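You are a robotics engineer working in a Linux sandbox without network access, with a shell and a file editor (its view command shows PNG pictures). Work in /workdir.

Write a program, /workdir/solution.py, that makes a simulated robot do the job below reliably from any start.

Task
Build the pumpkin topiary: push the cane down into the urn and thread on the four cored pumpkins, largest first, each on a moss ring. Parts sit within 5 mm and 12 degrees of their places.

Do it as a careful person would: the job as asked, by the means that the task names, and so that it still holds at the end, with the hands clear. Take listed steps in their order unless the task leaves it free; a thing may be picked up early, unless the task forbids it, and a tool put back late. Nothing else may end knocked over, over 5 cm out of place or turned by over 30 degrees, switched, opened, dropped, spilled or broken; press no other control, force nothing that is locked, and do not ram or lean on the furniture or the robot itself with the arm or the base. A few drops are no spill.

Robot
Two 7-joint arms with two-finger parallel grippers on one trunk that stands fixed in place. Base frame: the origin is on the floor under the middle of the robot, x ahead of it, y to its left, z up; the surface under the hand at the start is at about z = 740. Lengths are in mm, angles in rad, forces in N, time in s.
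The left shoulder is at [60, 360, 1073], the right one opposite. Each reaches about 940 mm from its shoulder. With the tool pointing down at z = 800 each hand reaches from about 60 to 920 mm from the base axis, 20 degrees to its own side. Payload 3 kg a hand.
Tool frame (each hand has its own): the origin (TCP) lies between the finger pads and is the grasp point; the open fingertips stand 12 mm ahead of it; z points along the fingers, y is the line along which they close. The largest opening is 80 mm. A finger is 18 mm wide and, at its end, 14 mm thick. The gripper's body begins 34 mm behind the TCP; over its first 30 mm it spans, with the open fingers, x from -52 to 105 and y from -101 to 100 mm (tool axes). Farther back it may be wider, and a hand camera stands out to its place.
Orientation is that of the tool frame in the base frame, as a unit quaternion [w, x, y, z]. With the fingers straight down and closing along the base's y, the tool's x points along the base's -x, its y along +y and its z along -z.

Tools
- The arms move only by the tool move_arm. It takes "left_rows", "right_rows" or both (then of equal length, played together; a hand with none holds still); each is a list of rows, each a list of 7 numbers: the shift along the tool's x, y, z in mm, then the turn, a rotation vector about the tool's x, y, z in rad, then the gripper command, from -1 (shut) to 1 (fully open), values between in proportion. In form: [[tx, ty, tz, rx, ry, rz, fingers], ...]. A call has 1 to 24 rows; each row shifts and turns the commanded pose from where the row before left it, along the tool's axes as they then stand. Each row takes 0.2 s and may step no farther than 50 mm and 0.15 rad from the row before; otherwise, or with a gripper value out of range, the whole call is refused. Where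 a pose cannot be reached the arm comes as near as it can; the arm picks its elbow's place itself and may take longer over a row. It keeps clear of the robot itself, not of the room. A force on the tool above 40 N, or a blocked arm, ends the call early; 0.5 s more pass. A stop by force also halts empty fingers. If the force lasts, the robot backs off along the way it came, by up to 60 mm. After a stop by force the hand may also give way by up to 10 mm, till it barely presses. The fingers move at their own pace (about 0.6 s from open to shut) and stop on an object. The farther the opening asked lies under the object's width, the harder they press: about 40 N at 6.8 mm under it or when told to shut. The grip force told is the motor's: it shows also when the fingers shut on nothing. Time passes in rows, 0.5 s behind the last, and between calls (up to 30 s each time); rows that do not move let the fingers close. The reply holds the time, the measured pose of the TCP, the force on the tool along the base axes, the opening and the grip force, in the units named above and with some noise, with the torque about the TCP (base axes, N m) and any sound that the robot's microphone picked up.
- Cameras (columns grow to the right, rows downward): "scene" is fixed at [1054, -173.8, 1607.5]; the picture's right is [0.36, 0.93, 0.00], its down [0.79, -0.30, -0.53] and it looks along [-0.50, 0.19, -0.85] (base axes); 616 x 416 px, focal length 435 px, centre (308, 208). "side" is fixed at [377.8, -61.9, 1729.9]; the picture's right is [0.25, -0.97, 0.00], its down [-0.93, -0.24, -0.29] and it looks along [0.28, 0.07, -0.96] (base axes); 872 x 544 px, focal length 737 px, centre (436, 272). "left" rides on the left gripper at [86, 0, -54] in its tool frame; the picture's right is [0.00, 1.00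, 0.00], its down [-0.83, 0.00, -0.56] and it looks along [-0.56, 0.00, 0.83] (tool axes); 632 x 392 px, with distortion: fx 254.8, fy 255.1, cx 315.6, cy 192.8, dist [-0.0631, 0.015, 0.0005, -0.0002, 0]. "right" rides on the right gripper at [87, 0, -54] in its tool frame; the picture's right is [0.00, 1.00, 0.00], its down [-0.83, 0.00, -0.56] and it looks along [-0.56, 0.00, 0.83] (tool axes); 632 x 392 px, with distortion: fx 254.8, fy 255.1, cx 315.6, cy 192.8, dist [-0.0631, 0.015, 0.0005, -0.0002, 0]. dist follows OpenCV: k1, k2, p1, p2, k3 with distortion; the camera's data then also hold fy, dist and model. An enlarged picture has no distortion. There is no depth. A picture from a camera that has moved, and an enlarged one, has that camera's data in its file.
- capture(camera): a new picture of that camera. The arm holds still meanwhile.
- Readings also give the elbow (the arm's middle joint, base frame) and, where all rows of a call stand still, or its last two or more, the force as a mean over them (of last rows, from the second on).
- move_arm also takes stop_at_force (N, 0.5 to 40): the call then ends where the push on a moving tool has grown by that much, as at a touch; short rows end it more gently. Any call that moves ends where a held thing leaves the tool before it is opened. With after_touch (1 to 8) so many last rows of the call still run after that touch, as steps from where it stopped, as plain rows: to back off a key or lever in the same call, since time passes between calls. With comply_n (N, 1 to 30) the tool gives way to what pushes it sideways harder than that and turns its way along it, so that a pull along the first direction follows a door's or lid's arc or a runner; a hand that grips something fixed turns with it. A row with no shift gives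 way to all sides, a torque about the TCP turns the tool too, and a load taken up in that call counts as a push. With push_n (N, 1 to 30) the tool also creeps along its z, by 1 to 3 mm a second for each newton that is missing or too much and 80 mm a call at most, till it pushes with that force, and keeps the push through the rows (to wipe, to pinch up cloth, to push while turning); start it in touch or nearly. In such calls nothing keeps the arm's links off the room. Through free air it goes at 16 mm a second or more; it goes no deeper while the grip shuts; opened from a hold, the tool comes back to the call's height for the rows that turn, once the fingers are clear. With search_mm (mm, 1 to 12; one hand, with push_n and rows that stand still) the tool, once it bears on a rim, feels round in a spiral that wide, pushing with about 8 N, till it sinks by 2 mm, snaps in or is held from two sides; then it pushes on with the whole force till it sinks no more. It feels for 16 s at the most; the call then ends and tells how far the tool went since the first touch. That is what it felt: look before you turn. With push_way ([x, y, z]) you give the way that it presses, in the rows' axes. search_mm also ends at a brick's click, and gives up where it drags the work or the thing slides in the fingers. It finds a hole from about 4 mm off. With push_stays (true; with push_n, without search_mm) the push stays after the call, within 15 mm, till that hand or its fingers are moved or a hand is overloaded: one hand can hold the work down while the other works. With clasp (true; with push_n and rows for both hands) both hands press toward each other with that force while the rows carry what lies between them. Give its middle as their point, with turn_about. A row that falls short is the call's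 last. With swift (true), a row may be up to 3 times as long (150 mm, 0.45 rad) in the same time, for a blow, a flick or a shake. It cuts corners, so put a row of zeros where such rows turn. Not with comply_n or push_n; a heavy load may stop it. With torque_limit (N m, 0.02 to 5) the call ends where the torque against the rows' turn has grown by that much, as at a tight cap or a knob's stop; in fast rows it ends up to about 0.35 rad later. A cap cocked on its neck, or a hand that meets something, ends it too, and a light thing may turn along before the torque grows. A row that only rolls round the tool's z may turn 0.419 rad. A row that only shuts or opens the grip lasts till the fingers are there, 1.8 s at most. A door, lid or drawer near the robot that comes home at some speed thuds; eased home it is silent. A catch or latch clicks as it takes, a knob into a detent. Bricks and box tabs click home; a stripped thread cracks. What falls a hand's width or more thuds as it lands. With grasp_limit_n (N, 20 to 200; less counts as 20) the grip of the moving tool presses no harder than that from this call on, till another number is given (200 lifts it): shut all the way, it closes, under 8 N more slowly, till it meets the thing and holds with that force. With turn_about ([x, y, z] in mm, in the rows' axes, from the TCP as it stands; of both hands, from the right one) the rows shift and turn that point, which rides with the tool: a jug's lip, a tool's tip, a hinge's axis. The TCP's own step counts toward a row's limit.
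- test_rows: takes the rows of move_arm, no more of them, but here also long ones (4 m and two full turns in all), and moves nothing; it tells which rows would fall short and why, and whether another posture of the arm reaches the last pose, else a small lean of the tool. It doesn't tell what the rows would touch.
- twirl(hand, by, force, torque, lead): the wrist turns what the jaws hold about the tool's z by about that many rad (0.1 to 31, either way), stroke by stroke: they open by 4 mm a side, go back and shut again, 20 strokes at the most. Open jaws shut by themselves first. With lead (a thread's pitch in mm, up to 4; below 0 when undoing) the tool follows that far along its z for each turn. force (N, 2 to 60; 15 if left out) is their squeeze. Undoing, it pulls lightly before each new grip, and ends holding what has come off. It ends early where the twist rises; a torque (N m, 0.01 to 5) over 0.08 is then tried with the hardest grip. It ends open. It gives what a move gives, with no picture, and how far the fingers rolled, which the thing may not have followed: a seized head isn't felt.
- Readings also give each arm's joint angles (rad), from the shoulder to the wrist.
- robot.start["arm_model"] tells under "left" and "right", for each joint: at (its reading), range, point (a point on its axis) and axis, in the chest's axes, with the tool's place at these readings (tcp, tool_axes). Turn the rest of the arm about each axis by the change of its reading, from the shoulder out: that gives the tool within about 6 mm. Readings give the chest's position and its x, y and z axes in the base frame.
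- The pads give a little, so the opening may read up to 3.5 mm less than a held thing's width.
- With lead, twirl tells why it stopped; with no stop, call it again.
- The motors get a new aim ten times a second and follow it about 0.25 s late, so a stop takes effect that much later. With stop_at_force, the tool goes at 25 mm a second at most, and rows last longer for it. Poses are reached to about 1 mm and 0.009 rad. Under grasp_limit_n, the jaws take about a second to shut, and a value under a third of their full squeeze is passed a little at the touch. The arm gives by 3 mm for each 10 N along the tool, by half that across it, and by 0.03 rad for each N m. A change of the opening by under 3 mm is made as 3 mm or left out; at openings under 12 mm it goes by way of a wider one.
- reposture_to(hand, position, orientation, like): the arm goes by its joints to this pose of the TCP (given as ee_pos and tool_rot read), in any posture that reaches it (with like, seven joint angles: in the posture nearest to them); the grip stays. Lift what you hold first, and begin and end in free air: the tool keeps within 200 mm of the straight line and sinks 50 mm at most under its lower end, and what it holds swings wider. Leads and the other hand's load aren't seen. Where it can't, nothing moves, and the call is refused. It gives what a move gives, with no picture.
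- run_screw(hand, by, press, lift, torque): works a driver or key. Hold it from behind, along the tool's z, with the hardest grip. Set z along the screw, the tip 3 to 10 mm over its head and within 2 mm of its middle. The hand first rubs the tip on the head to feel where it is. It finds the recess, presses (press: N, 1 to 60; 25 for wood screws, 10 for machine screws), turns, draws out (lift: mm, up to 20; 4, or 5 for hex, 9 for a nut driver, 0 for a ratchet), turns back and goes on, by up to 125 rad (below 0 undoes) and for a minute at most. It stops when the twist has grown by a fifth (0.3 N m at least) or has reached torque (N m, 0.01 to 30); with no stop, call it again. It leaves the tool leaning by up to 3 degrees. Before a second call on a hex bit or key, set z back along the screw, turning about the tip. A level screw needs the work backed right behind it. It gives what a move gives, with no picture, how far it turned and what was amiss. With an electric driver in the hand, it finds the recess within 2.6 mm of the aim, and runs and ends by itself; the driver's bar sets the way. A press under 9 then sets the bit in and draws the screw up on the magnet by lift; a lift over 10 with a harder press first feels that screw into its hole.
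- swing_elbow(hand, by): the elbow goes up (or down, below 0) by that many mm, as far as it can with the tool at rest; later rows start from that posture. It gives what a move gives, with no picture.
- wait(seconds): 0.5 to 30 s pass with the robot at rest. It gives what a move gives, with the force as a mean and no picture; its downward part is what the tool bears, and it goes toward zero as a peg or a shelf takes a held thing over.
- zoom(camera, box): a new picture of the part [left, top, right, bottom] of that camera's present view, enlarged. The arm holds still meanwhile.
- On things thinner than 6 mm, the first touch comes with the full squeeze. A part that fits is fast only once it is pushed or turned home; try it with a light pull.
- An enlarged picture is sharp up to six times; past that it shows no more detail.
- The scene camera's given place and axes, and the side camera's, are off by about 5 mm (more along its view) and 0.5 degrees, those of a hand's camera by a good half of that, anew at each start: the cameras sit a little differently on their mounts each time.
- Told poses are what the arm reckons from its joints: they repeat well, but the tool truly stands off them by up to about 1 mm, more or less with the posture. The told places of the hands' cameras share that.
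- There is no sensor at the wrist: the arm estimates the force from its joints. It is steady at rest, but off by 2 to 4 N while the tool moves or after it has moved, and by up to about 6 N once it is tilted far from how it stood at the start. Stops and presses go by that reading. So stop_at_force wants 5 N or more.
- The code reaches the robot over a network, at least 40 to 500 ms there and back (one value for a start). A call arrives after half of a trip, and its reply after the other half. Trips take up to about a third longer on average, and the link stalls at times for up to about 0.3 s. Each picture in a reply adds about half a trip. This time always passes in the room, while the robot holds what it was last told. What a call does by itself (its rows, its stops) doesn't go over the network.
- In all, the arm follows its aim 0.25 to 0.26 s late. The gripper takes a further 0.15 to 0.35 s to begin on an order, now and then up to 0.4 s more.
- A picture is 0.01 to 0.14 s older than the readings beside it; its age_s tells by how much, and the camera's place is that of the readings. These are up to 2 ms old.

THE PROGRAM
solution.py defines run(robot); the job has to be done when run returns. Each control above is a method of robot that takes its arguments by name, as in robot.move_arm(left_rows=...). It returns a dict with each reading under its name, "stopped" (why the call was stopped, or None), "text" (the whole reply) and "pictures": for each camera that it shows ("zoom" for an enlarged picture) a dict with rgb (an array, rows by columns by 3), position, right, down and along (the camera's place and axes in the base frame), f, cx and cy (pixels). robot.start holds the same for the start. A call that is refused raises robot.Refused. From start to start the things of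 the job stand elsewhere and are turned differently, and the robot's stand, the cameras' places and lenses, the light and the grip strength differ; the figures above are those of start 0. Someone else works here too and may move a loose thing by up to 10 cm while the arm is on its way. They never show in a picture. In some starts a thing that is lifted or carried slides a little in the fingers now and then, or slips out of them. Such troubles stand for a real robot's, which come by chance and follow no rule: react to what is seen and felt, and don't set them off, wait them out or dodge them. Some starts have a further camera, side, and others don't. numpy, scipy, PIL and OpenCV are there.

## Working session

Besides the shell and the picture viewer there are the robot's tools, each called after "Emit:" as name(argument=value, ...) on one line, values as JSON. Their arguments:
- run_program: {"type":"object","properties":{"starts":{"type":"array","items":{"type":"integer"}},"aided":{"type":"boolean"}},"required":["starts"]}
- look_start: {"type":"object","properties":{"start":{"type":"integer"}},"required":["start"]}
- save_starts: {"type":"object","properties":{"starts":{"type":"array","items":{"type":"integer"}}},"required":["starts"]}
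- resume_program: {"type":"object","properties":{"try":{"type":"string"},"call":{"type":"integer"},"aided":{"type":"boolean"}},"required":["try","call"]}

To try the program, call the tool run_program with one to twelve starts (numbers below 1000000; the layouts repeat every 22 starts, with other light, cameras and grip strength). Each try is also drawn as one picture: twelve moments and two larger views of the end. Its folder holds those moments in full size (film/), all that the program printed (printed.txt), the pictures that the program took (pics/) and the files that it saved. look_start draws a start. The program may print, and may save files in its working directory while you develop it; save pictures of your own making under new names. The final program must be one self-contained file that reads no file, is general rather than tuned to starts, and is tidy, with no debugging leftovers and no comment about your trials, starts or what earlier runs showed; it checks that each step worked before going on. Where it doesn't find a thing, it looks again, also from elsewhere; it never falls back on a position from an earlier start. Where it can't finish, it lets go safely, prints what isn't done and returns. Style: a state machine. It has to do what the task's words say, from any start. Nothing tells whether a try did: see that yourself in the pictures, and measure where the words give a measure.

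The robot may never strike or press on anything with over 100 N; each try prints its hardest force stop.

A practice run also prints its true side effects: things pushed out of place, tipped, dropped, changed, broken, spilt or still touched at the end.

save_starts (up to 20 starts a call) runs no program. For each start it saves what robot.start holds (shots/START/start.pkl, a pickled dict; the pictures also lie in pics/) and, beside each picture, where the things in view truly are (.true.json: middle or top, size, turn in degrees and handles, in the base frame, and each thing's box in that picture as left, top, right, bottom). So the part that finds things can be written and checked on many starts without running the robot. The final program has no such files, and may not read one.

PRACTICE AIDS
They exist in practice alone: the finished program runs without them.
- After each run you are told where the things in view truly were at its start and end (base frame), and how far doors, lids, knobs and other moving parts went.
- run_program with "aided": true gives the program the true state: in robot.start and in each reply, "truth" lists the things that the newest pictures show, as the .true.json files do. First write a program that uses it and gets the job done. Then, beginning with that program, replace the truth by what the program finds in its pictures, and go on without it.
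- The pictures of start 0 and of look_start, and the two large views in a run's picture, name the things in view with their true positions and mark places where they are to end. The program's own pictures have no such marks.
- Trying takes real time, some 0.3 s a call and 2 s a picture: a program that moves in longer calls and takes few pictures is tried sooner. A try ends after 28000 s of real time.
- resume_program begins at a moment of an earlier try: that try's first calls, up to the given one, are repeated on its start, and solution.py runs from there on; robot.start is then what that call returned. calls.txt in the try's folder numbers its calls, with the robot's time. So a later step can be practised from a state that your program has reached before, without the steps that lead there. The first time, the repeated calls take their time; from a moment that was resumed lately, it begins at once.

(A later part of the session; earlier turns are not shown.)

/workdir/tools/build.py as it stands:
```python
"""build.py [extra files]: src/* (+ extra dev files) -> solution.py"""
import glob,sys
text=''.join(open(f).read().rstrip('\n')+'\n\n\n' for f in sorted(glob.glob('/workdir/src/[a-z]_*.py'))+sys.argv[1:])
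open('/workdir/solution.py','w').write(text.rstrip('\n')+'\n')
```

```bash
cd /workdir && python3 tools/build.py && sed -n 1,430p solution.py
```

```text
"""Builds the pumpkin topiary: cane into the urn, then four pumpkins, each on a moss ring.

Lengths are in mm and in the base frame. The program is a state machine (class Job) on top of
three layers: finding things in pictures, planning collision-free grasps, and moving the arms.
"""
import contextlib
import copy
import functools
import itertools
from dataclasses import dataclass

import cv2
import numpy as np
from scipy import ndimage, optimize, signal, spatial
from scipy.spatial.transform import Rotation

# ---------------------------------------------------------------------------------------------
# Sizes of the things
# ---------------------------------------------------------------------------------------------

TABLE_Z = 740.0
BOARD_Z = 752.0
BOARD_HALF = np.array([135.0, 260.0])
URN_RADIUS = 48.0
FOAM_RADIUS = 43.0
URN_RIM_Z = 812.0
FOAM_Z = 808.0
HOLE_Z = 806.5
CANE_LENGTH = 223.0
CANE_RADIUS = 4.0
CANE_TOP_Z = 990.5
SEAT_Z = (815.0, 842.0, 869.0, 894.0, 919.0, 942.0, 965.0, 986.0)

# From the board's middle: the cane's rests, the wall on the right and the bench on the left.
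REST_AHEAD, REST_LEFT, REST_Z = -100.0, 62.0, 768.0
WALL_LEFT = -605.0
BENCH_LEFT = 520.0

# ---------------------------------------------------------------------------------------------
# Geometry and cameras
# ---------------------------------------------------------------------------------------------

UP = np.array([0.0, 0.0, 1.0])


def unit(v):
    v = np.asarray(v, float)
    return v / np.maximum(np.linalg.norm(v, axis=-1, keepdims=True), 1e-12)


def norm(v):
    return float(np.linalg.norm(v))


def rotation(vector):
    return cv2.Rodrigues(np.asarray(vector, float))[0]


def rotation_vector(matrix):
    return Rotation.from_matrix(matrix).as_rotvec()


def about(axis, degrees):
    return rotation(np.eye(3)[axis] * np.radians(degrees))


def heading(v):
    return float(np.degrees(np.arctan2(v[1], v[0])))


def level(degrees):
    """The horizontal unit vector with this heading."""
    return about(2, degrees)[:, 0]


def angle_between(a, b):
    return float(np.degrees(np.arccos(np.clip(unit(a) @ unit(b), -1, 1))))


def tilting(axis):
    """The shortest turn that takes the vertical to this axis."""
    return rotation(unit(np.cross(UP, axis)) * np.radians(angle_between(UP, axis)))


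def at_height(p, z):
    return np.array([p[0], p[1], z], float)


def crossing(origins, directions):
    """The point nearest to all these lines."""
    across = [np.eye(3) - np.outer(d, d) for d in unit(directions)]
    return np.linalg.lstsq(sum(across), sum(a @ o for a, o in zip(across, origins)), rcond=None)[0]


class View:
    """A picture with its camera. mount corrects the camera's told place (shift, then turn)."""

    def __init__(self, picture, mount=np.zeros(6)):
        told = np.array([picture['right'], picture['down'], picture['along']], float).T
        told = Rotation.from_matrix(told).as_matrix()
        self.picture = picture
        self.position = np.array(picture['position'], float) + told @ mount[:3]
        self.axes = told @ rotation(mount[3:])
        self.focal = np.array([picture['f'], picture.get('fy', picture['f'])], float)
        self.centre = np.array([picture['cx'], picture['cy']], float)
        self.dist = np.array(picture.get('dist', np.zeros(5)), float)
        self.size = np.array(picture['rgb'].shape[1::-1])

    def pixels(self, points):
        local = (np.asarray(points, float) - self.position) @ self.axes
        flat = local[..., :2] / np.maximum(local[..., 2:], 1e-3)
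        r2 = np.minimum((flat ** 2).sum(-1, keepdims=True), 4.0)
        return flat * (1 + r2 * (self.dist[0] + r2 * self.dist[1])) * self.focal + self.centre

    def sees(self, points, margin=0):
        uv = self.pixels(points)
        return ((uv >= margin) & (uv <= self.size - 1 - margin)).all(-1)

    def sample(self, points):
        """The colours seen at a two-dimensional array of points."""
        uv = np.clip(self.pixels(points), -10, self.size + 10).astype(np.float32)
        return cv2.remap(self.picture['rgb'].astype(np.float32), uv[..., 0], uv[..., 1],
                         cv2.INTER_LINEAR, borderMode=cv2.BORDER_REPLICATE)

    def onto(self, points, origin, normal=UP):
        """Where the lines of sight through these points meet the plane through origin."""
        ways = points - self.position
        return self.position + ways * ((origin - self.position) @ normal / (ways @ normal))[..., None]


class Grid:
    """A rectangle of evenly spaced points in space, on which pictures are resampled."""

    def __init__(self, centre, half, step, axes=np.eye(3)[:2]):
        self.centre, self.step, self.axes = np.array(centre, float), step, np.array(axes, float)
        self.middle = np.round(np.broadcast_to(half, 2) / step).astype(int)
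        self.shape = tuple(2 * self.middle + 1)
        self.points = self.point(np.moveaxis(np.indices(self.shape), 0, -1))

    @classmethod
    def facing(cls, view, centre, half, step):
        """A grid square to the line of sight, so that balls look round on it."""
        sight = unit(centre - view.position)
        right = unit(np.cross(view.axes[:, 1], sight))
        return cls(centre, half, step, [np.cross(sight, right), right])

    def point(self, index):
        return self.centre + ((np.asarray(index) - self.middle) * self.step) @ self.axes

    def index(self, points):
        return (np.asarray(points) - self.centre) @ self.axes.T / self.step + self.middle

    def read(self, image, points, order=1):
        index = np.moveaxis(self.index(points), -1, 0)
        return ndimage.map_coordinates(image, index.reshape(2, -1), order=order,
                                       mode='nearest').reshape(index.shape[1:])


# ---------------------------------------------------------------------------------------------
# Colours and edges; the urn's hole, and the hand cameras' mounts from it
# ---------------------------------------------------------------------------------------------

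def blur(image, sigma):
    return cv2.GaussianBlur(image.astype(np.float32), (0, 0), sigma)


def log_colours(rgb, sigma):
    """Brightness, redness (red over green) and yellowness (green over blue), as logarithms."""
    red, green, blue = np.moveaxis(np.log(blur(rgb, sigma) + 4.0), -1, 0)
    return (red + green + blue) / 3, red - green, green - blue


def circle(centre, radius, axis=UP, angles=np.linspace(0, 360, 73)):
    return centre + radius * np.array([level(angle) for angle in angles]) @ tilting(axis).T


def match_edges(view, centre, lines, reach, softness, weak):
    """Slides these lines across the picture, by up to reach, until they lie along its edges.

    Returns a point on the line of sight to where centre is then, and how well they fit (up to 1).
    Edges are blurred by softness, and count half where the colours change by weak in a millimetre.
    """
    size = max(np.linalg.norm(line - centre, axis=1).max() for line in lines)
    grid = Grid.facing(view, centre, size + reach + 3 * softness, softness / 2)
    seen = cv2.erode(view.sees(grid.points).astype(np.uint8), np.ones((9, 9)))
    slopes = [np.gradient(image, grid.step) for image in log_colours(view.sample(grid.points), 2.0)]
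    field = sum((down + 1j * across) ** 2 for down, across in slopes)
    field *= seen / (np.abs(field) + weak ** 2)
    template, length = np.zeros(grid.shape, complex), 0.0
    for line in lines:
        index = grid.index(view.onto(line, centre, np.cross(*grid.axes)))
        steps = np.diff(index, axis=0) @ [1, 1j]
        np.add.at(template, tuple(np.round((index[1:] + index[:-1]) / 2).astype(int).T), -steps ** 2 / np.abs(steps))
        length += np.abs(steps).sum()
    fit = blur(signal.correlate(field, template / length, 'same', 'fft').real, 1.0)
    fit[np.linalg.norm(grid.points - centre, axis=-1) > reach] = 0
    return grid.point(np.unravel_index(fit.argmax(), grid.shape)), fit.max()


def find_hole(view, guess):
    """The middle of the dark hole in the foam near guess, or None."""
    grid = Grid(at_height(guess, HOLE_Z), 26, 0.25)
    green = blur(view.sample(grid.points)[..., 1], 1.0)
    foam = np.median(green)
    labels, _ = ndimage.label(green < 0.5 * (foam + green.min()))
    for label in np.argsort(-np.bincount(labels.ravel())[1:])[:3] + 1:
        inside = np.argwhere(labels == label)
        spread = np.sqrt(np.linalg.eigvalsh(np.cov(inside.T))) * 4 * grid.step if len(inside) > 9 else [0]
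        centre = grid.point(inside.mean(0))
        if 7 < min(spread) and max(spread) < 11.5 and green.min() < 0.6 * foam and view.sees(centre, 8):
            return centre
    return None


def find_rim(view, guess, reach):
    """The middle of the urn's rim within reach of guess, or None."""
    guess = at_height(guess, URN_RIM_Z)
    middle, fit = match_edges(view, guess, [circle(guess, FOAM_RADIUS)], reach, 0.6, 0.04)
    return view.onto(middle, guess) if fit > 0.35 else None


def fit_mount(sightings, known=None):
    """The mount correction and the hole's place from (uncorrected view, hole seen) pairs.

    known is the hole's place by the other camera. Also returns the largest miss of a line of sight, in mm.
    """
    def misses(x):
        out = []
        for view, seen in sightings:
            moved = View(view.picture, x[:6])
            ray = unit(moved.axes @ view.axes.T @ (seen - view.position))
            out.append(np.cross(x[6:] - moved.position, ray))
        return np.array(out)

    def residuals(x):
        astray = x[8] - HOLE_Z if known is None else x[6:] - known
        return np.r_[misses(x).ravel() / 0.3, x[:3] / [2, 2, 4], x[3:6] / 0.0035, astray / 0.7]

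    first = np.r_[np.zeros(6), np.median([seen for _, seen in sightings], axis=0)]
    x = optimize.least_squares(residuals, first, x_scale=[1] * 3 + [0.003] * 3 + [1] * 3).x
    return x[:6], x[6:], np.linalg.norm(misses(x), axis=1).max()


# ---------------------------------------------------------------------------------------------
# Rings and pumpkins in close-up pictures
# ---------------------------------------------------------------------------------------------

@dataclass(frozen=True)
class Kind:
    name: str
    colour: str
    radius: float
    half: float              # half the body's height
    top: float = 0.0         # from the middle up to the bore's mouth, or to the stem
    bottom: float = 0.0      # from the middle down to the bore's mouth

    def extent(self, along):
        """How far the body reaches from its middle in a direction with this cosine to its axis."""
        along = np.minimum(np.abs(along), 1.0)
        return ((self.radius * np.sqrt(1 - along ** 2)) ** 1.55 + (self.half * along) ** 1.55) ** (1 / 1.55)


RING = Kind('moss ring', 'green', 23.0, 7.5)
LARGE = Kind('large pumpkin', 'orange', 29.0, 19.5, 12.6, 18.0)
MEDIUM = Kind('medium pumpkin', 'white', 26.0, 17.5, 11.0, 16.2)
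SMALL = Kind('small pumpkin', 'orange', 22.5, 15.5, 9.2, 14.2)
STEMMED = Kind('stemmed pumpkin', 'white', 19.6, 14.0, 12.5, 13.0)
STACK = (RING, LARGE, RING, MEDIUM, RING, SMALL, RING, STEMMED)


def ramp(x, low, high):
    return np.clip((x - low) / (high - low), 0, 1)


def disc(radius):
    return cv2.getStructuringElement(cv2.MORPH_ELLIPSE, (2 * round(radius) + 1,) * 2)


def colour_share(colour, redness, yellowness):
    """How surely each pixel has the colour of the moss or of the orange pumpkins."""
    if colour == 'green':
        return ramp(yellowness, 0.52, 0.82) * ramp(redness, 0.25, 0.1)
    return ramp(yellowness, 0.5, 0.85) * ramp(redness, 0.22, 0.4)


def groove_share(grid, bright, redness, yellowness):
    """Thin dark lines on a pale ground: what tells a white pumpkin from the board."""
    vivid = colour_share('green', redness, yellowness) + colour_share('orange', redness, yellowness) > 0.5
    vivid = cv2.morphologyEx(vivid.astype(np.uint8), cv2.MORPH_OPEN, disc(2 / grid.step))
    lines = cv2.morphologyEx(bright, cv2.MORPH_BLACKHAT, disc(2 / grid.step))
    pale = (cv2.dilate(vivid, disc(3 / grid.step)) == 0) & (bright + lines > np.median(bright) - 0.5)
    return ramp(lines, 0.06, 0.16) * pale


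def closed_path(gain):
    """The smooth closed path with the most gain through a table of angles by radii."""
    count, radii = gain.shape
    jumps = np.arange(-3, 4)
    reach = np.clip(np.arange(radii)[:, None] + jumps, 0, radii - 1)
    total, came = np.zeros(radii), []
    for i in range(2 * count):
        options = total[reach] - 0.035 * jumps ** 2
        came.append(reach[np.arange(radii), options.argmax(1)])
        total = options.max(1) + gain[i % count]
    path = [total.argmax()]
    for step in came[:0:-1]:
        path.append(step[path[-1]])
    return np.roll(path[::-1][count // 2:count // 2 + count], count // 2)


def biggest_spot(grid, mask, radius, least, most):
    """The middle of the largest blob that a disc of this radius fits into, if its area is within these bounds."""
    labels, _ = ndimage.label(cv2.morphologyEx(mask.astype(np.uint8), cv2.MORPH_OPEN, disc(radius / grid.step)))
    areas = np.r_[0, np.bincount(labels.ravel())[1:]] * grid.step ** 2
    return grid.points[labels == areas.argmax()].mean(0) if least < areas.max() < most else None


def find_marks(grid, colours, inside, white):
    """Where a pumpkin shows the mouth of its bore, and its stem; None for what does not show.

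    A bore that goes right through is black. The stemmed pumpkin's is brown, and its stem is olive.
    """
    bright, redness, yellowness = (image - np.median(image[inside]) for image in colours)
    dark = -bright - (2 * redness + yellowness) / 3
    mouth = biggest_spot(grid, inside & (dark > 0.65), 2.0, 35, 130)
    if mouth is not None and grid.read(blur(dark, 1.5 / grid.step), mouth) > 0.95:
        return mouth, None
    if not white:
        return None, None
    around = cv2.dilate(inside.astype(np.uint8), disc(14 / grid.step)) > 0
    olive = (yellowness - redness > 0.18) & (redness > 0) & (yellowness < 0.5) & (dark < 0.8)
    stem = biggest_spot(grid, around & olive, 1.6, 22, 300)
    mouth = biggest_spot(grid, inside & ~olive & (yellowness > 0.13) & (dark > 0.25), 1.6, 20, 130)
    return None if mouth is None or (stem is not None and norm(stem - mouth) < 18) else mouth, stem


@dataclass
class Outline:
    """A part as one picture shows it."""
    view: View
    middle: np.ndarray       # a point on the line of sight through the outline's middle
    normals: np.ndarray      # of planes through the camera that touch the outline
    hole: np.ndarray = None  # a point on the line of sight to the bore's mouth
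    stem: np.ndarray = None  # the same for the stem


def trace_outline(view, guess, colour, least=0.8):
    """The outline of the part of this colour nearest to guess, if at least this share of it shows."""
    grid = Grid.facing(view, guess, 56, 0.4)
    bright, redness, yellowness = log_colours(view.sample(grid.points), 1.0)
    white = colour == 'white'
    body = groove_share(grid, bright, redness, yellowness) if white else colour_share(colour, redness, yellowness)
    shade = (bright - blur(bright, 5)) / 0.2 if white else body
    off = np.linalg.norm(grid.points - guess, axis=-1)
    weight = blur(body * view.sees(grid.points, 1), 13 / grid.step) * np.exp(-(off / 60) ** 2)
    middle = np.array(np.unravel_index(weight.argmax(), grid.shape), float)

    slope = np.gradient(blur(shade, 0.7))
    grooves = cv2.dilate(body, disc(1 / grid.step)) * white
    angles = np.linspace(0, 2 * np.pi, 96, endpoint=False)
    ways = np.stack([np.cos(angles), np.sin(angles)], -1)
    radii = np.arange(12 if white else 6, 37, grid.step)
    for _ in range(3):
        index = middle + ways[:, None] * radii[:, None] / grid.step
        outward = sum(ndimage.map_coordinates(s, np.moveaxis(index, -1, 0), order=1) * w[:, None]
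                      for s, w in zip(slope, ways.T))
        edge = np.tanh((np.abs(outward) if white else -outward) / 0.15)
        gain = edge * (1 - 0.3 * ndimage.map_coordinates(grooves, np.moveaxis(index, -1, 0), order=1))
        path = np.arange(len(ways)), closed_path(gain * np.sqrt(radii / 20))
        line = index[path]
        middle = (line.max(0) + line.min(0)) / 2
    inside = cv2.fillPoly(np.zeros(grid.shape, np.uint8), [line[:, ::-1].round().astype(np.int32)], 1)
    inside = cv2.erode(inside, disc(1.5 / grid.step)) > 0
    seen = view.sees(grid.point(line), 3)
    if ((edge[path] > 0.3) & seen).mean() < least or body[inside].mean() < (0.04 if white else 0.6):
        return None

    farthest = (line @ ways[::3].T).argmax(0)
    ways, touching = ways[::3][seen[farthest]], grid.point(line[farthest[seen[farthest]]])
    normals = unit(np.cross(ways[:, ::-1] * [-1, 1] @ grid.axes, touching - view.position))
    normals *= np.sign((normals * (ways @ grid.axes)).sum(1))[:, None]
    marks = () if colour == 'green' else find_marks(grid, (bright, redness, yellowness), inside, white)
    return Outline(view, grid.point(middle), normals, *marks)


@dataclass(eq=False)
class Part:
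    kind: Kind
    centre: np.ndarray
    axis: np.ndarray         # from its bottom to its top
    flat: bool = False       # it lies level on the board or on the table
    measured: bool = True    # its pose comes from close-ups, not only from a wide picture

    @property
    def ready(self):
        return self.flat and self.axis[2] > 0

    @property
    def top(self):
        return self.centre[2] + self.kind.extent(self.axis[2]) + (10 if self.kind is STEMMED else 2)


def shape_misses(outlines, kind, centre, axis):
    """By how much a part in this pose misses what the pictures show, in units of their noise."""
    misses = []
    for outline in outlines:
        eye = outline.view.position
        misses.append((outline.normals @ (eye - centre) - kind.extent(outline.normals @ axis)) / 1.5)
        shows_top = axis @ (eye - centre) > 0
        if outline.hole is not None:
            mouth = centre + axis * (kind.top if shows_top and kind is not STEMMED else -kind.bottom)
            misses.append(np.cross(mouth - eye, unit(outline.hole - eye)) / 0.6)
        if outline.stem is not None:
            stem = centre + np.linspace(kind.top, kind.top + 9, 10)[:, None] * axis
            misses.append(min(np.cross(stem - eye, unit(outline.stem - eye)), key=norm) / 1.5)
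    return np.concatenate(misses)


def solve(misses, first):
    """The parameters with the least robust sum of squared misses, and that sum."""
    fit = optimize.least_squares(misses, first, loss='soft_l1', max_nfev=25, xtol=1e-4, ftol=1e-4)
    return fit.x, 2 * fit.cost


def fit_part(outlines, colour, board):
    """The part that these outlines from different places show, or None."""
    middle = crossing([o.view.position for o in outlines], [o.middle - o.view.position for o in outlines])
    leans = [np.zeros(2)] + [20 * level(way)[:2] for way in range(0, 360, 90)]
    fits = []
    for kind in dict.fromkeys(k for k in STACK if k.colour == colour):
```

```bash
cd /workdir && sed -n 431,860p solution.py
```

```text
        for side in (1,) if kind is RING else (1, -1):
            doubt = 0.0 if side > 0 else 3.0
            for lean in leans:
                def pose(x):
                    return x[:3], side * unit(np.r_[x[3:] / 20, 1.0])
                x, cost = solve(lambda x: shape_misses(outlines, kind, *pose(x)), np.r_[middle, lean])
                fits.append((cost + doubt + 8.0, Part(kind, *pose(x))))
            inset = board.inset(middle)
            if inset > 2 or inset < -0.7 * kind.radius:
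                z = (BOARD_Z if inset > 0 else TABLE_Z) + kind.half
                x, cost = solve(lambda x: np.r_[shape_misses(outlines, kind, x, side * UP), (x[2] - z) / 0.6], middle)
                fits.append((cost + doubt, Part(kind, at_height(x, z), side * UP, True)))
    cost, part = min(fits, key=lambda fit: fit[0])
    return part if cost < 22 * len(outlines) and TABLE_Z < part.centre[2] < CANE_TOP_Z else None


def silhouette(view, part):
    """The line round the part as this camera sees it."""
    angles = np.linspace(0, 2 * np.pi, 181)
    axes = Grid.facing(view, part.centre, 1, 1).axes
    out, round_ = (np.c_[np.cos(a), np.sin(a)] @ axes for a in (angles, angles + np.pi / 2))
    reach = ndimage.gaussian_filter1d(part.kind.extent(out @ part.axis), 3, mode='wrap') - 0.5 * (part.kind is not RING)
    reach /= np.sqrt(1 - (reach / norm(part.centre - view.position)) ** 2)
    return part.centre + reach[:, None] * out + np.gradient(reach, angles)[:, None] * round_


def has_colour(view, points, colour):
    """Whether most of these points have the colour in the picture."""
    _, redness, yellowness = log_colours(view.sample(points[None]), 0.1)
    if colour == 'white':
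        return ((np.abs(redness - 0.1) < 0.2) & (yellowness < 0.42)).mean() > 0.6
    return colour_share(colour, redness, yellowness).mean() > 0.6


def spot_part(view, part, reach):
    """A point on the line of sight to the middle of this part, if it is within reach of its place."""
    line = silhouette(view, part)
    middle, fit = match_edges(view, part.centre, [line], reach, 1.0, 0.04)
    inside = np.vstack([middle + share * (line - part.centre) for share in (0.55, 0.8)])
    return middle if fit > 0.3 and has_colour(view, inside[view.sees(inside)], part.kind.colour) else None


def confirm_part(view, part):
    """A point on the line of sight to the middle of this part, if its edges or its outline show it at its place."""
    outline = trace_outline(view, part.centre, part.kind.colour)
    middles = [spot_part(view, part, 12), outline and outline.middle]
    return next((middle for middle in middles if middle is not None and norm(middle - part.centre) < 4), None)


def groove_pattern(view, part):
    """The grooves of a pumpkin round its middle, which move off that middle when it tips."""
    grid = Grid.facing(view, part.centre, 0.75 * part.kind.radius + 4, 0.4)
    bright = log_colours(view.sample(grid.points), 1.5)[0]
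    inside = np.linalg.norm(grid.points - part.centre, axis=-1) < 0.75 * part.kind.radius
    detail = (bright - blur(bright, 5)) * inside
    return np.tanh(detail / (1.5 * np.abs(detail[inside]).mean() + 1e-6)).astype(np.float32)


def same_pattern(a, b):
    """Whether two patterns of a held part are alike and lie at the same place."""
    _, fit, _, place = cv2.minMaxLoc(cv2.matchTemplate(a, b[10:-10, 10:-10], cv2.TM_CCOEFF_NORMED))
    return fit > 0.5 and 0.4 * norm(np.subtract(place, 10)) < 2.2


# ---------------------------------------------------------------------------------------------
# The whole table in wide pictures
# ---------------------------------------------------------------------------------------------

@dataclass
class Board:
    centre: np.ndarray
    yaw: float

    def place(self, ahead, left):
        """The point on the board that lies this far from its middle."""
        return self.centre + np.multiply.outer(ahead, level(self.yaw)) + np.multiply.outer(left, level(self.yaw + 90))

    def local(self, points):
        return ((points - self.centre) @ about(2, self.yaw))[..., :2]

    def inset(self, points):
        """How far inside the board's edge the points lie; below zero outside."""
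        over = np.abs(self.local(points)) - BOARD_HALF
        return -np.linalg.norm(np.maximum(over, 0), axis=-1) - np.minimum(over.max(-1), 0)

    def near(self, points):
        """Whether the points lie over the part of the table round the board."""
        ahead, left = np.moveaxis(self.local(points), -1, 0)
        return (ahead > -200) & (ahead < 350) & (left > -600) & (left < 440)


def table_grid(z, step):
    return Grid([760, 50, z], [320, 640], step)


def table_map(views, grid, measure):
    """The highest value of measure(brightness, redness, yellowness) that any view gives on the grid."""
    best = np.zeros(grid.shape, np.float32)
    for view in views:
        seen = view.sees(grid.points, 2)
        if seen.any():
            window = ndimage.find_objects(seen.astype(int))[0]
            colours = log_colours(view.sample(grid.points[window]), 0.7)
            best[window] = np.maximum(best[window], measure(*colours) * seen[window])
    return best


def peaks(grid, image, least, apart):
    """The points where the image peaks above least, highest first."""
    top = (image == ndimage.maximum_filter(image, round(2 * apart / grid.step))) & (image > least)
    found = []
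    for point in grid.point(np.argwhere(top)[np.argsort(-image[top])]):
        if all(norm(point - other) > apart for other in found):
            found.append(point)
    return found


def find_board(views):
    """The board, as the rectangle that is redder than the table all along its edge; or None."""
    grid = table_grid(BOARD_Z, 2.0)
    maps = [(log_colours(view.sample(grid.points), 1.0)[1], view.sees(grid.points, 2)) for view in views]
    run = np.linspace(-0.95, 0.95, 30)
    rim = np.concatenate([np.stack(pair, -1) for s in (-1, 1) for pair in ((run, s + 0 * run), (s + 0 * run, run))])
    out = np.where(np.abs(rim) == 1, rim, 0)

    def contrast(x, gap):
        board, total, count = Board(at_height(x, BOARD_Z), x[2]), 0.0, 0
        inner, outer = (board.place(*(rim * BOARD_HALF + side * gap * out).T) for side in (-1, 1))
        for redness, seen in maps:
            both = grid.read(seen, inner, 0) & grid.read(seen, outer, 0)
            total += (np.clip(grid.read(redness, inner) - grid.read(redness, outer), -0.1, 0.15) * both).sum()
            count += both.sum()
        return total / max(count, len(rim))

    trials = [(x, y, 0) for x in range(640, 821, 20) for y in range(-160, 261, 20)]
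    x = max(trials, key=lambda x: contrast(x, 22))
    for gap in (20, 8, 3):
        x = optimize.minimize(lambda x: -contrast(x, gap), x, method='Nelder-Mead', options=dict(
            initial_simplex=x + np.r_[np.zeros((1, 3)), np.diag([gap, gap, gap / 5])], xatol=0.2, fatol=1e-3)).x
    return Board(at_height(x, BOARD_Z), x[2]) if contrast(x, 6) > 0.06 else None


def find_urns(views, board):
    """Places that look like the urn's round, dark green foam, the likeliest first."""
    grid = table_grid(FOAM_Z, 2.0)
    foam = table_map(views, grid, lambda bright, redness, yellowness:
                     ramp(redness, -0.12, -0.25) * ramp(yellowness, 0.0, 0.15) * ramp(yellowness, 0.8, 0.6))
    share = cv2.filter2D(foam, -1, disc(40 / grid.step) / disc(40 / grid.step).sum())
    return peaks(grid, share * (board.inset(grid.points) > -150), 0.25, 60)


def pale_texture(bright, redness, yellowness):
    """High where edges run in all directions on a pale ground, unlike the board's grain."""
    vivid = (np.abs(redness - 0.08) > 0.27) | (np.abs(yellowness - 0.17) > 0.27) | (bright < np.median(bright) - 0.6)
    pale = cv2.dilate(cv2.morphologyEx(vivid.astype(np.uint8), cv2.MORPH_OPEN, disc(3)), disc(4)) == 0
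    down, across = np.gradient(bright)
    scale = pale / np.maximum(np.hypot(down, across), 0.08)
    a, b, c = (blur(product * scale ** 2, 11) for product in (down * down, down * across, across * across))
    return np.sqrt(np.maximum((a + c) / 2 - np.hypot((a - c) / 2, b), 0))


def sighted_part(view, guess, colour):
    """The part near guess as far as one picture tells it, taken to lie level; or None."""
    outline = trace_outline(view, guess, colour)
    if outline is None:
        return None
    centre = view.onto(outline.middle, at_height(guess, BOARD_Z + (6 if colour == 'green' else 15)))
    reach = outline.normals @ (view.position - centre)
    radius = (reach + reach[(outline.normals @ outline.normals.T).argmin(0)]).max() / 2
    kind = min((k for k in STACK if k.colour == colour), key=lambda k: abs(k.radius + 0.7 - radius))
    return Part(kind, centre, UP, measured=False) if abs(kind.radius + 0.7 - radius) < 3.5 else None


def find_parts(views, board):
    """The rings and pumpkins that these pictures show on the table, the surest first."""
    grid = table_grid(BOARD_Z + 14, 1.0)
    on_table = board.near(grid.points)
    parts = []
    for colour in ('green', 'orange', 'white'):
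        if colour == 'white':
            spots = peaks(grid, table_map(views, grid, pale_texture) * on_table, 0.12, 25)[:14]
        else:
            share = table_map(views, grid, lambda bright, *hues: blur(colour_share(colour, *hues), 10))
            spots = peaks(grid, share * on_table, 0.35, 25)[:10]
        for spot in spots:
            steepest = sorted((v for v in views if v.sees(spot, 30)), key=lambda v: norm(v.position - spot))
            sighted = (sighted_part(view, spot, colour) for view in steepest[:4])
            part = next((p for p in sighted if p), None)
            if part and all(norm(part.centre - other.centre) > 25 for other in parts):
                parts.append(part)
    return parts


def cloth_heights(views, board, parts, grid):
    """How high the orange and blue cloth beside the board may reach, on this grid."""
    cloth = table_map(views, grid, lambda bright, redness, yellowness: (redness > 0.38) | (yellowness < -0.15)) > 0
    cloth &= board.near(grid.points) & (board.inset(grid.points) < 0) & (board.local(grid.points)[..., 0] > -150)
    for part in parts:
        cloth &= np.linalg.norm((grid.points - part.centre)[..., :2], axis=-1) > part.kind.radius + 12
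    cloth = cv2.morphologyEx(ndimage.binary_fill_holes(cloth).astype(np.uint8), cv2.MORPH_OPEN, disc(14 / grid.step))
    return TABLE_Z + cloth * np.minimum(28 + 0.7 * grid.step * ndimage.distance_transform_edt(cloth), 85)


# ---------------------------------------------------------------------------------------------
# The cane
# ---------------------------------------------------------------------------------------------

def olive_share(redness, yellowness):
    """How surely each pixel has the cane's colour."""
    return (ramp(yellowness, 0.28, 0.4) * ramp(yellowness, 0.95, 0.75)
            * ramp(redness, 0.17, 0.07) * ramp(redness, -0.32, -0.2))


def length_miss(ends):
    return abs(norm(ends[1] - ends[0]) - CANE_LENGTH)


def find_lying_cane(views, board):
    """The two ends of a thin olive line of about the cane's length, taken to lie level; or None."""
    grid = table_grid(BOARD_Z + 10, 1.0)

    def measure(_, redness, yellowness):
        olive = olive_share(blur(redness, 1), blur(yellowness, 1)).astype(np.float32)
        return cv2.morphologyEx(olive, cv2.MORPH_TOPHAT, disc(9))

    traces = []
    for view in views:
        thin = (table_map([view], grid, measure) > 0.4) & board.near(grid.points)
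        thin = cv2.erode(thin.astype(np.uint8), disc(1))
        found = cv2.HoughLinesP(thin, 1, np.pi / 360, 80, minLineLength=100, maxLineGap=14)
        lines = [] if found is None else [grid.point(line.reshape(2, 2)[:, ::-1]) for line in found]
        traces += [trace_cane(view, *ends, slack=8) for ends in sorted(lines, key=length_miss)[:8]]
    return min((ends for ends in traces if ends is not None and length_miss(ends) < 75), key=length_miss, default=None)


def trace_cane(view, a, b, slack):
    """Points on the lines of sight to the ends of the cane that runs within slack of a and b.

    Where something hides an end, the point is the last of the cane that shows. None if no cane is there.
    """
    middle, along, reach = (a + b) / 2, unit(b - a), norm(b - a) / 2
    grid = Grid(middle, [reach + slack + 30, slack + 12], 0.4, [along, unit(np.cross(along, middle - view.position))])
    seen = view.sees(grid.points, 1)
    bright, redness, yellowness = log_colours(view.sample(grid.points), 1.2)
    edge = np.sqrt(sum(np.gradient(image, axis=1) ** 2 for image in (0.5 * bright, redness, yellowness)))
    edge = ndimage.maximum_filter1d(np.tanh(ndimage.uniform_filter1d(edge, 5, axis=0) / 0.04), 3, axis=1)
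    radius = round(CANE_RADIUS / grid.step)
    olive = ndimage.uniform_filter1d(olive_share(redness, yellowness), 2 * radius - 1, axis=1)
    bar = np.minimum(np.roll(edge, radius, 1), np.roll(edge, -radius, 1)) * olive * seen

    rows = np.arange(grid.shape[0])
    share = (rows - grid.middle[0]) * grid.step / reach
    core = rows[np.abs(share) < 1][::5]

    def columns(offsets, rows):
        aside = (offsets[..., :1] * (1 - share[rows]) + offsets[..., 1:] * (1 + share[rows])) / 2
        return grid.middle[1] + aside / grid.step

    offsets = np.zeros(2)
    for span, step in ((slack, 1.0), (1.0, 0.2)):
        steps = np.arange(-span, span + step / 2, step)
        trials = offsets + np.stack(np.meshgrid(steps, steps), -1).reshape(-1, 2)
        at = columns(trials, core)
        scores = ndimage.map_coordinates(blur(bar, 1.5), [np.broadcast_to(core, at.shape), at], order=1).mean(1)
        offsets = trials[scores.argmax()]

    def along_line(image, width):
        smooth = ndimage.uniform_filter1d(image, width, axis=1)
        return ndimage.map_coordinates(smooth, [rows, columns(offsets, rows)], order=1)

    sure = along_line(bar, 1) > 0.3
    if sure.sum() * grid.step < 0.6 * reach:
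        return None
    hues = np.stack([along_line(redness, radius), along_line(yellowness, radius)], -1)
    like = ramp(np.linalg.norm(hues - np.median(hues[sure], axis=0), axis=1), 0.22, 0.1) * along_line(1.0 * seen, 1)
    total = np.r_[0, np.cumsum(like * (0.7 + 0.3 * ndimage.maximum_filter1d(sure, 25)) - 0.45)]
    last = (total - np.minimum.accumulate(total)).argmax()
    first = total[:last + 1].argmin()
    ends = []
    for row, inward in ((first, along), (last - 1, -along)):
        end = grid.point([row, columns(offsets, [row])[0]])
        slant = np.radians(angle_between(along, end - view.position))
        ends.append(end + inward * (CANE_RADIUS - 0.6) * min(abs(1 / np.tan(slant)), 3))
    return np.array(ends)


def fit_cane(traces):
    """The cane's two ends from (view, traced ends) pairs taken from different sides; one view may miss an end."""
    eyes = np.array([view.position for view, _ in traces])
    planes = unit([np.cross(*(ends - view.position)) for view, ends in traces])
    along = np.linalg.svd(planes)[2][-1]
    along *= np.sign(along @ (traces[0][1][1] - traces[0][1][0]))
    base = np.linalg.lstsq(np.vstack([planes, along]), np.r_[(planes * eyes).sum(1), 0.0], rcond=None)[0]
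    stops = np.array([[along @ crossing([base, view.position], [along, end - view.position]) for end in ends]
                      for view, ends in traces])
    stops = np.where(np.ptp(stops, axis=0) < 10, stops.mean(0), [stops[:, 0].min(), stops[:, 1].max()])
    return base + stops[:, None] * along


def find_tip(view, guess):
    """The middle of the standing cane's chamfered top near guess, or None."""
    away = heading(guess - view.position)
    rim = circle(guess - UP, CANE_RADIUS, angles=np.linspace(away - 90, away + 90, 37))
    sides = [np.linspace(end, end - 12 * UP, 25) for end in rim[[0, -1]]]
    middle, fit = match_edges(view, guess, [circle(guess, CANE_RADIUS - 1), rim, rim, *sides], 22, 0.3, 0.06)
    return view.onto(middle, guess) if fit > 0.6 else None


# ---------------------------------------------------------------------------------------------
# The arms
# ---------------------------------------------------------------------------------------------

CAMERA_AT = np.array([86.0, 0.0, -54.0])
CAMERA_AXES = np.array([[0.0, 1.0, 0.0], [-0.8275, 0.0, -0.5615], [-0.5615, 0.0, 0.8275]]).T
FULL_OPENING = 80.0
TIP_VIEW = np.array([12.0, 0.0, 95.0])  # in the tool's frame: in the camera's sight, past any held part


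class Trouble(Exception):
    """A step did not go as planned."""


@dataclass(frozen=True)
class Pose:
    p: np.ndarray
    R: np.ndarray

    @classmethod
    def bringing(cls, local, point, R):
        """The pose with orientation R that brings the tool's point local to this point."""
        return cls(point - R @ local, R)

    def at(self, local):
        return self.p + np.asarray(local, float) @ self.R.T

    def local(self, points):
        return (points - self.p) @ self.R

    def moved(self, shift):
        return Pose(self.p + shift, self.R)

    def back(self, distance):
        return self.moved(-distance * self.R[:, 2])

    def resembles(self, other, shift=30.0, turn=0.4):
        return norm(self.p - other.p) < shift and norm(rotation_vector(self.R.T @ other.R)) < turn

    def towards(self, goal, step=40.0):
        """Evenly spaced poses from here to the goal, without this one."""
        turn = rotation_vector(self.R.T @ goal.R)
        count = max(1, int(np.ceil(max(norm(goal.p - self.p) / step, norm(turn) / 0.12))))
        shares = np.arange(1, count + 1) / count
        return [Pose(self.p + (goal.p - self.p) * t, self.R @ rotation(turn * t)) for t in shares]


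def pointing(yaw, lean=0.0):
    """The tool pointing down, then tipped by lean toward the heading yaw; its camera looks that way."""
    return about(2, yaw) @ np.diag([-1.0, 1.0, -1.0]) @ about(1, -lean)


class Kinematics:
    SPARE = np.array([0.1, 0.1, 0.1, 0.1, 0.1, 0.12, 0.15])
    STRAIGHTEST = 0.75
    FARTHEST_INWARD = 48  # degrees
    # Balls along the forearm: how far back from the wrist, how far to the arm's inner side, radius.
    FOREARM = np.array([[0, 0, 54], [0, 40, 56], [0, 78, 56], [45, 85, 48], [90, 82, 44], [135, 72, 44],
                        [175, 45, 50], [215, 10, 60], [265, 0, 60], [315, 0, 60]])

    def __init__(self, model, chest):
        self.zero = np.array(model['at'], float)
        self.points = np.array(model['point'], float) + chest
        self.axes = unit(model['axis'])
        self.tool = Pose(np.array(model['tcp'], float) + chest, np.array(model['tool_axes'], float).T)
        self.low, self.high = np.array(model['range'], float).T + [self.SPARE, -self.SPARE]
        self.low[3] = self.STRAIGHTEST
        self.shoulder = self.points[0]
        self.sense = self.axes[0, 2]  # the arms are mirror images

    def forward(self, q):
        """The tool's pose, and a point on each joint's axis, and the axes."""
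        R, shift, points, axes = np.eye(3), np.zeros(3), [], []
        for point, axis, angle in zip(self.points, self.axes, q - self.zero):
            points.append(R @ point + shift)
            axes.append(R @ axis)
            R = R @ rotation(axis * angle)
            shift = points[-1] - R @ point
        return Pose(R @ self.tool.p + shift, R @ self.tool.R), np.array(points), np.array(axes)

    def inverse(self, pose, q):
        """The joint angles nearest to q for this pose, or None."""
        for _ in range(30):
            tool, points, axes = self.forward(q)
            error = np.r_[(pose.p - tool.p) / 300, cv2.Rodrigues(pose.R @ tool.R.T)[0].ravel()]
            if norm(error) < 3e-3:
                return q
            jacobian = np.vstack([np.cross(axes, tool.p - points).T / 300, axes.T])
            change = jacobian.T @ np.linalg.solve(jacobian @ jacobian.T + 2e-3 * np.eye(6), error)
            q = q + change * min(1.0, 0.35 / np.abs(change).max())
        return None

    def allowed(self, q, slack=0.0):
        return q is not None and bool(((q >= self.low - slack) & (q <= self.high + slack)).all())

    def posture(self, pose):
        """The natural joint angles for this pose, or None if it is out of reach."""
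        wrist = pose.at([0, 0, -207]) - self.shoulder
        if norm(wrist) > 815 or heading(wrist) * np.sign(self.shoulder[1]) < -self.FARTHEST_INWARD:
            return None
        q = np.array([self.sense * np.radians(heading(wrist)), 0.45, 0.0, 1.6, 0.0, 1.1, 0.0])
        turn = self.forward(q)[0].R.T @ pose.R
        q[6] = self.sense * np.arctan2(turn[1, 0] - turn[0, 1], turn[0, 0] + turn[1, 1])
        q = self.inverse(pose, q)
        if q is not None:
            middle = (self.low[6] + self.high[6]) / 2
            q[6] = middle + (q[6] - middle + np.pi) % (2 * np.pi) - np.pi
        return q if self.allowed(q) else None

    def link_balls(self, q):
        """Balls [x, y, z, radius] that cover the arm from the elbow to the wrist."""
        _, points, axes = self.forward(q)
        back, inward, radius = self.FOREARM.T
        forearm = points[5] - np.outer(back, axes[4] * self.sense) + np.outer(inward, axes[5] * self.sense)
        return np.vstack([np.c_[forearm, radius], np.r_[points[3], 72]])


def box_balls(low, high, radius, spacing):
    """Balls [x, y, z, radius] that line a box from inside."""
    lines = [np.linspace(a + radius, b - radius, 2 + int((b - a - 2 * radius) / spacing)) for a, b in zip(low, high)]
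    points = np.stack(np.meshgrid(*lines, indexing='ij'), -1)
    shell = np.ones(points.shape[:3], bool)
```

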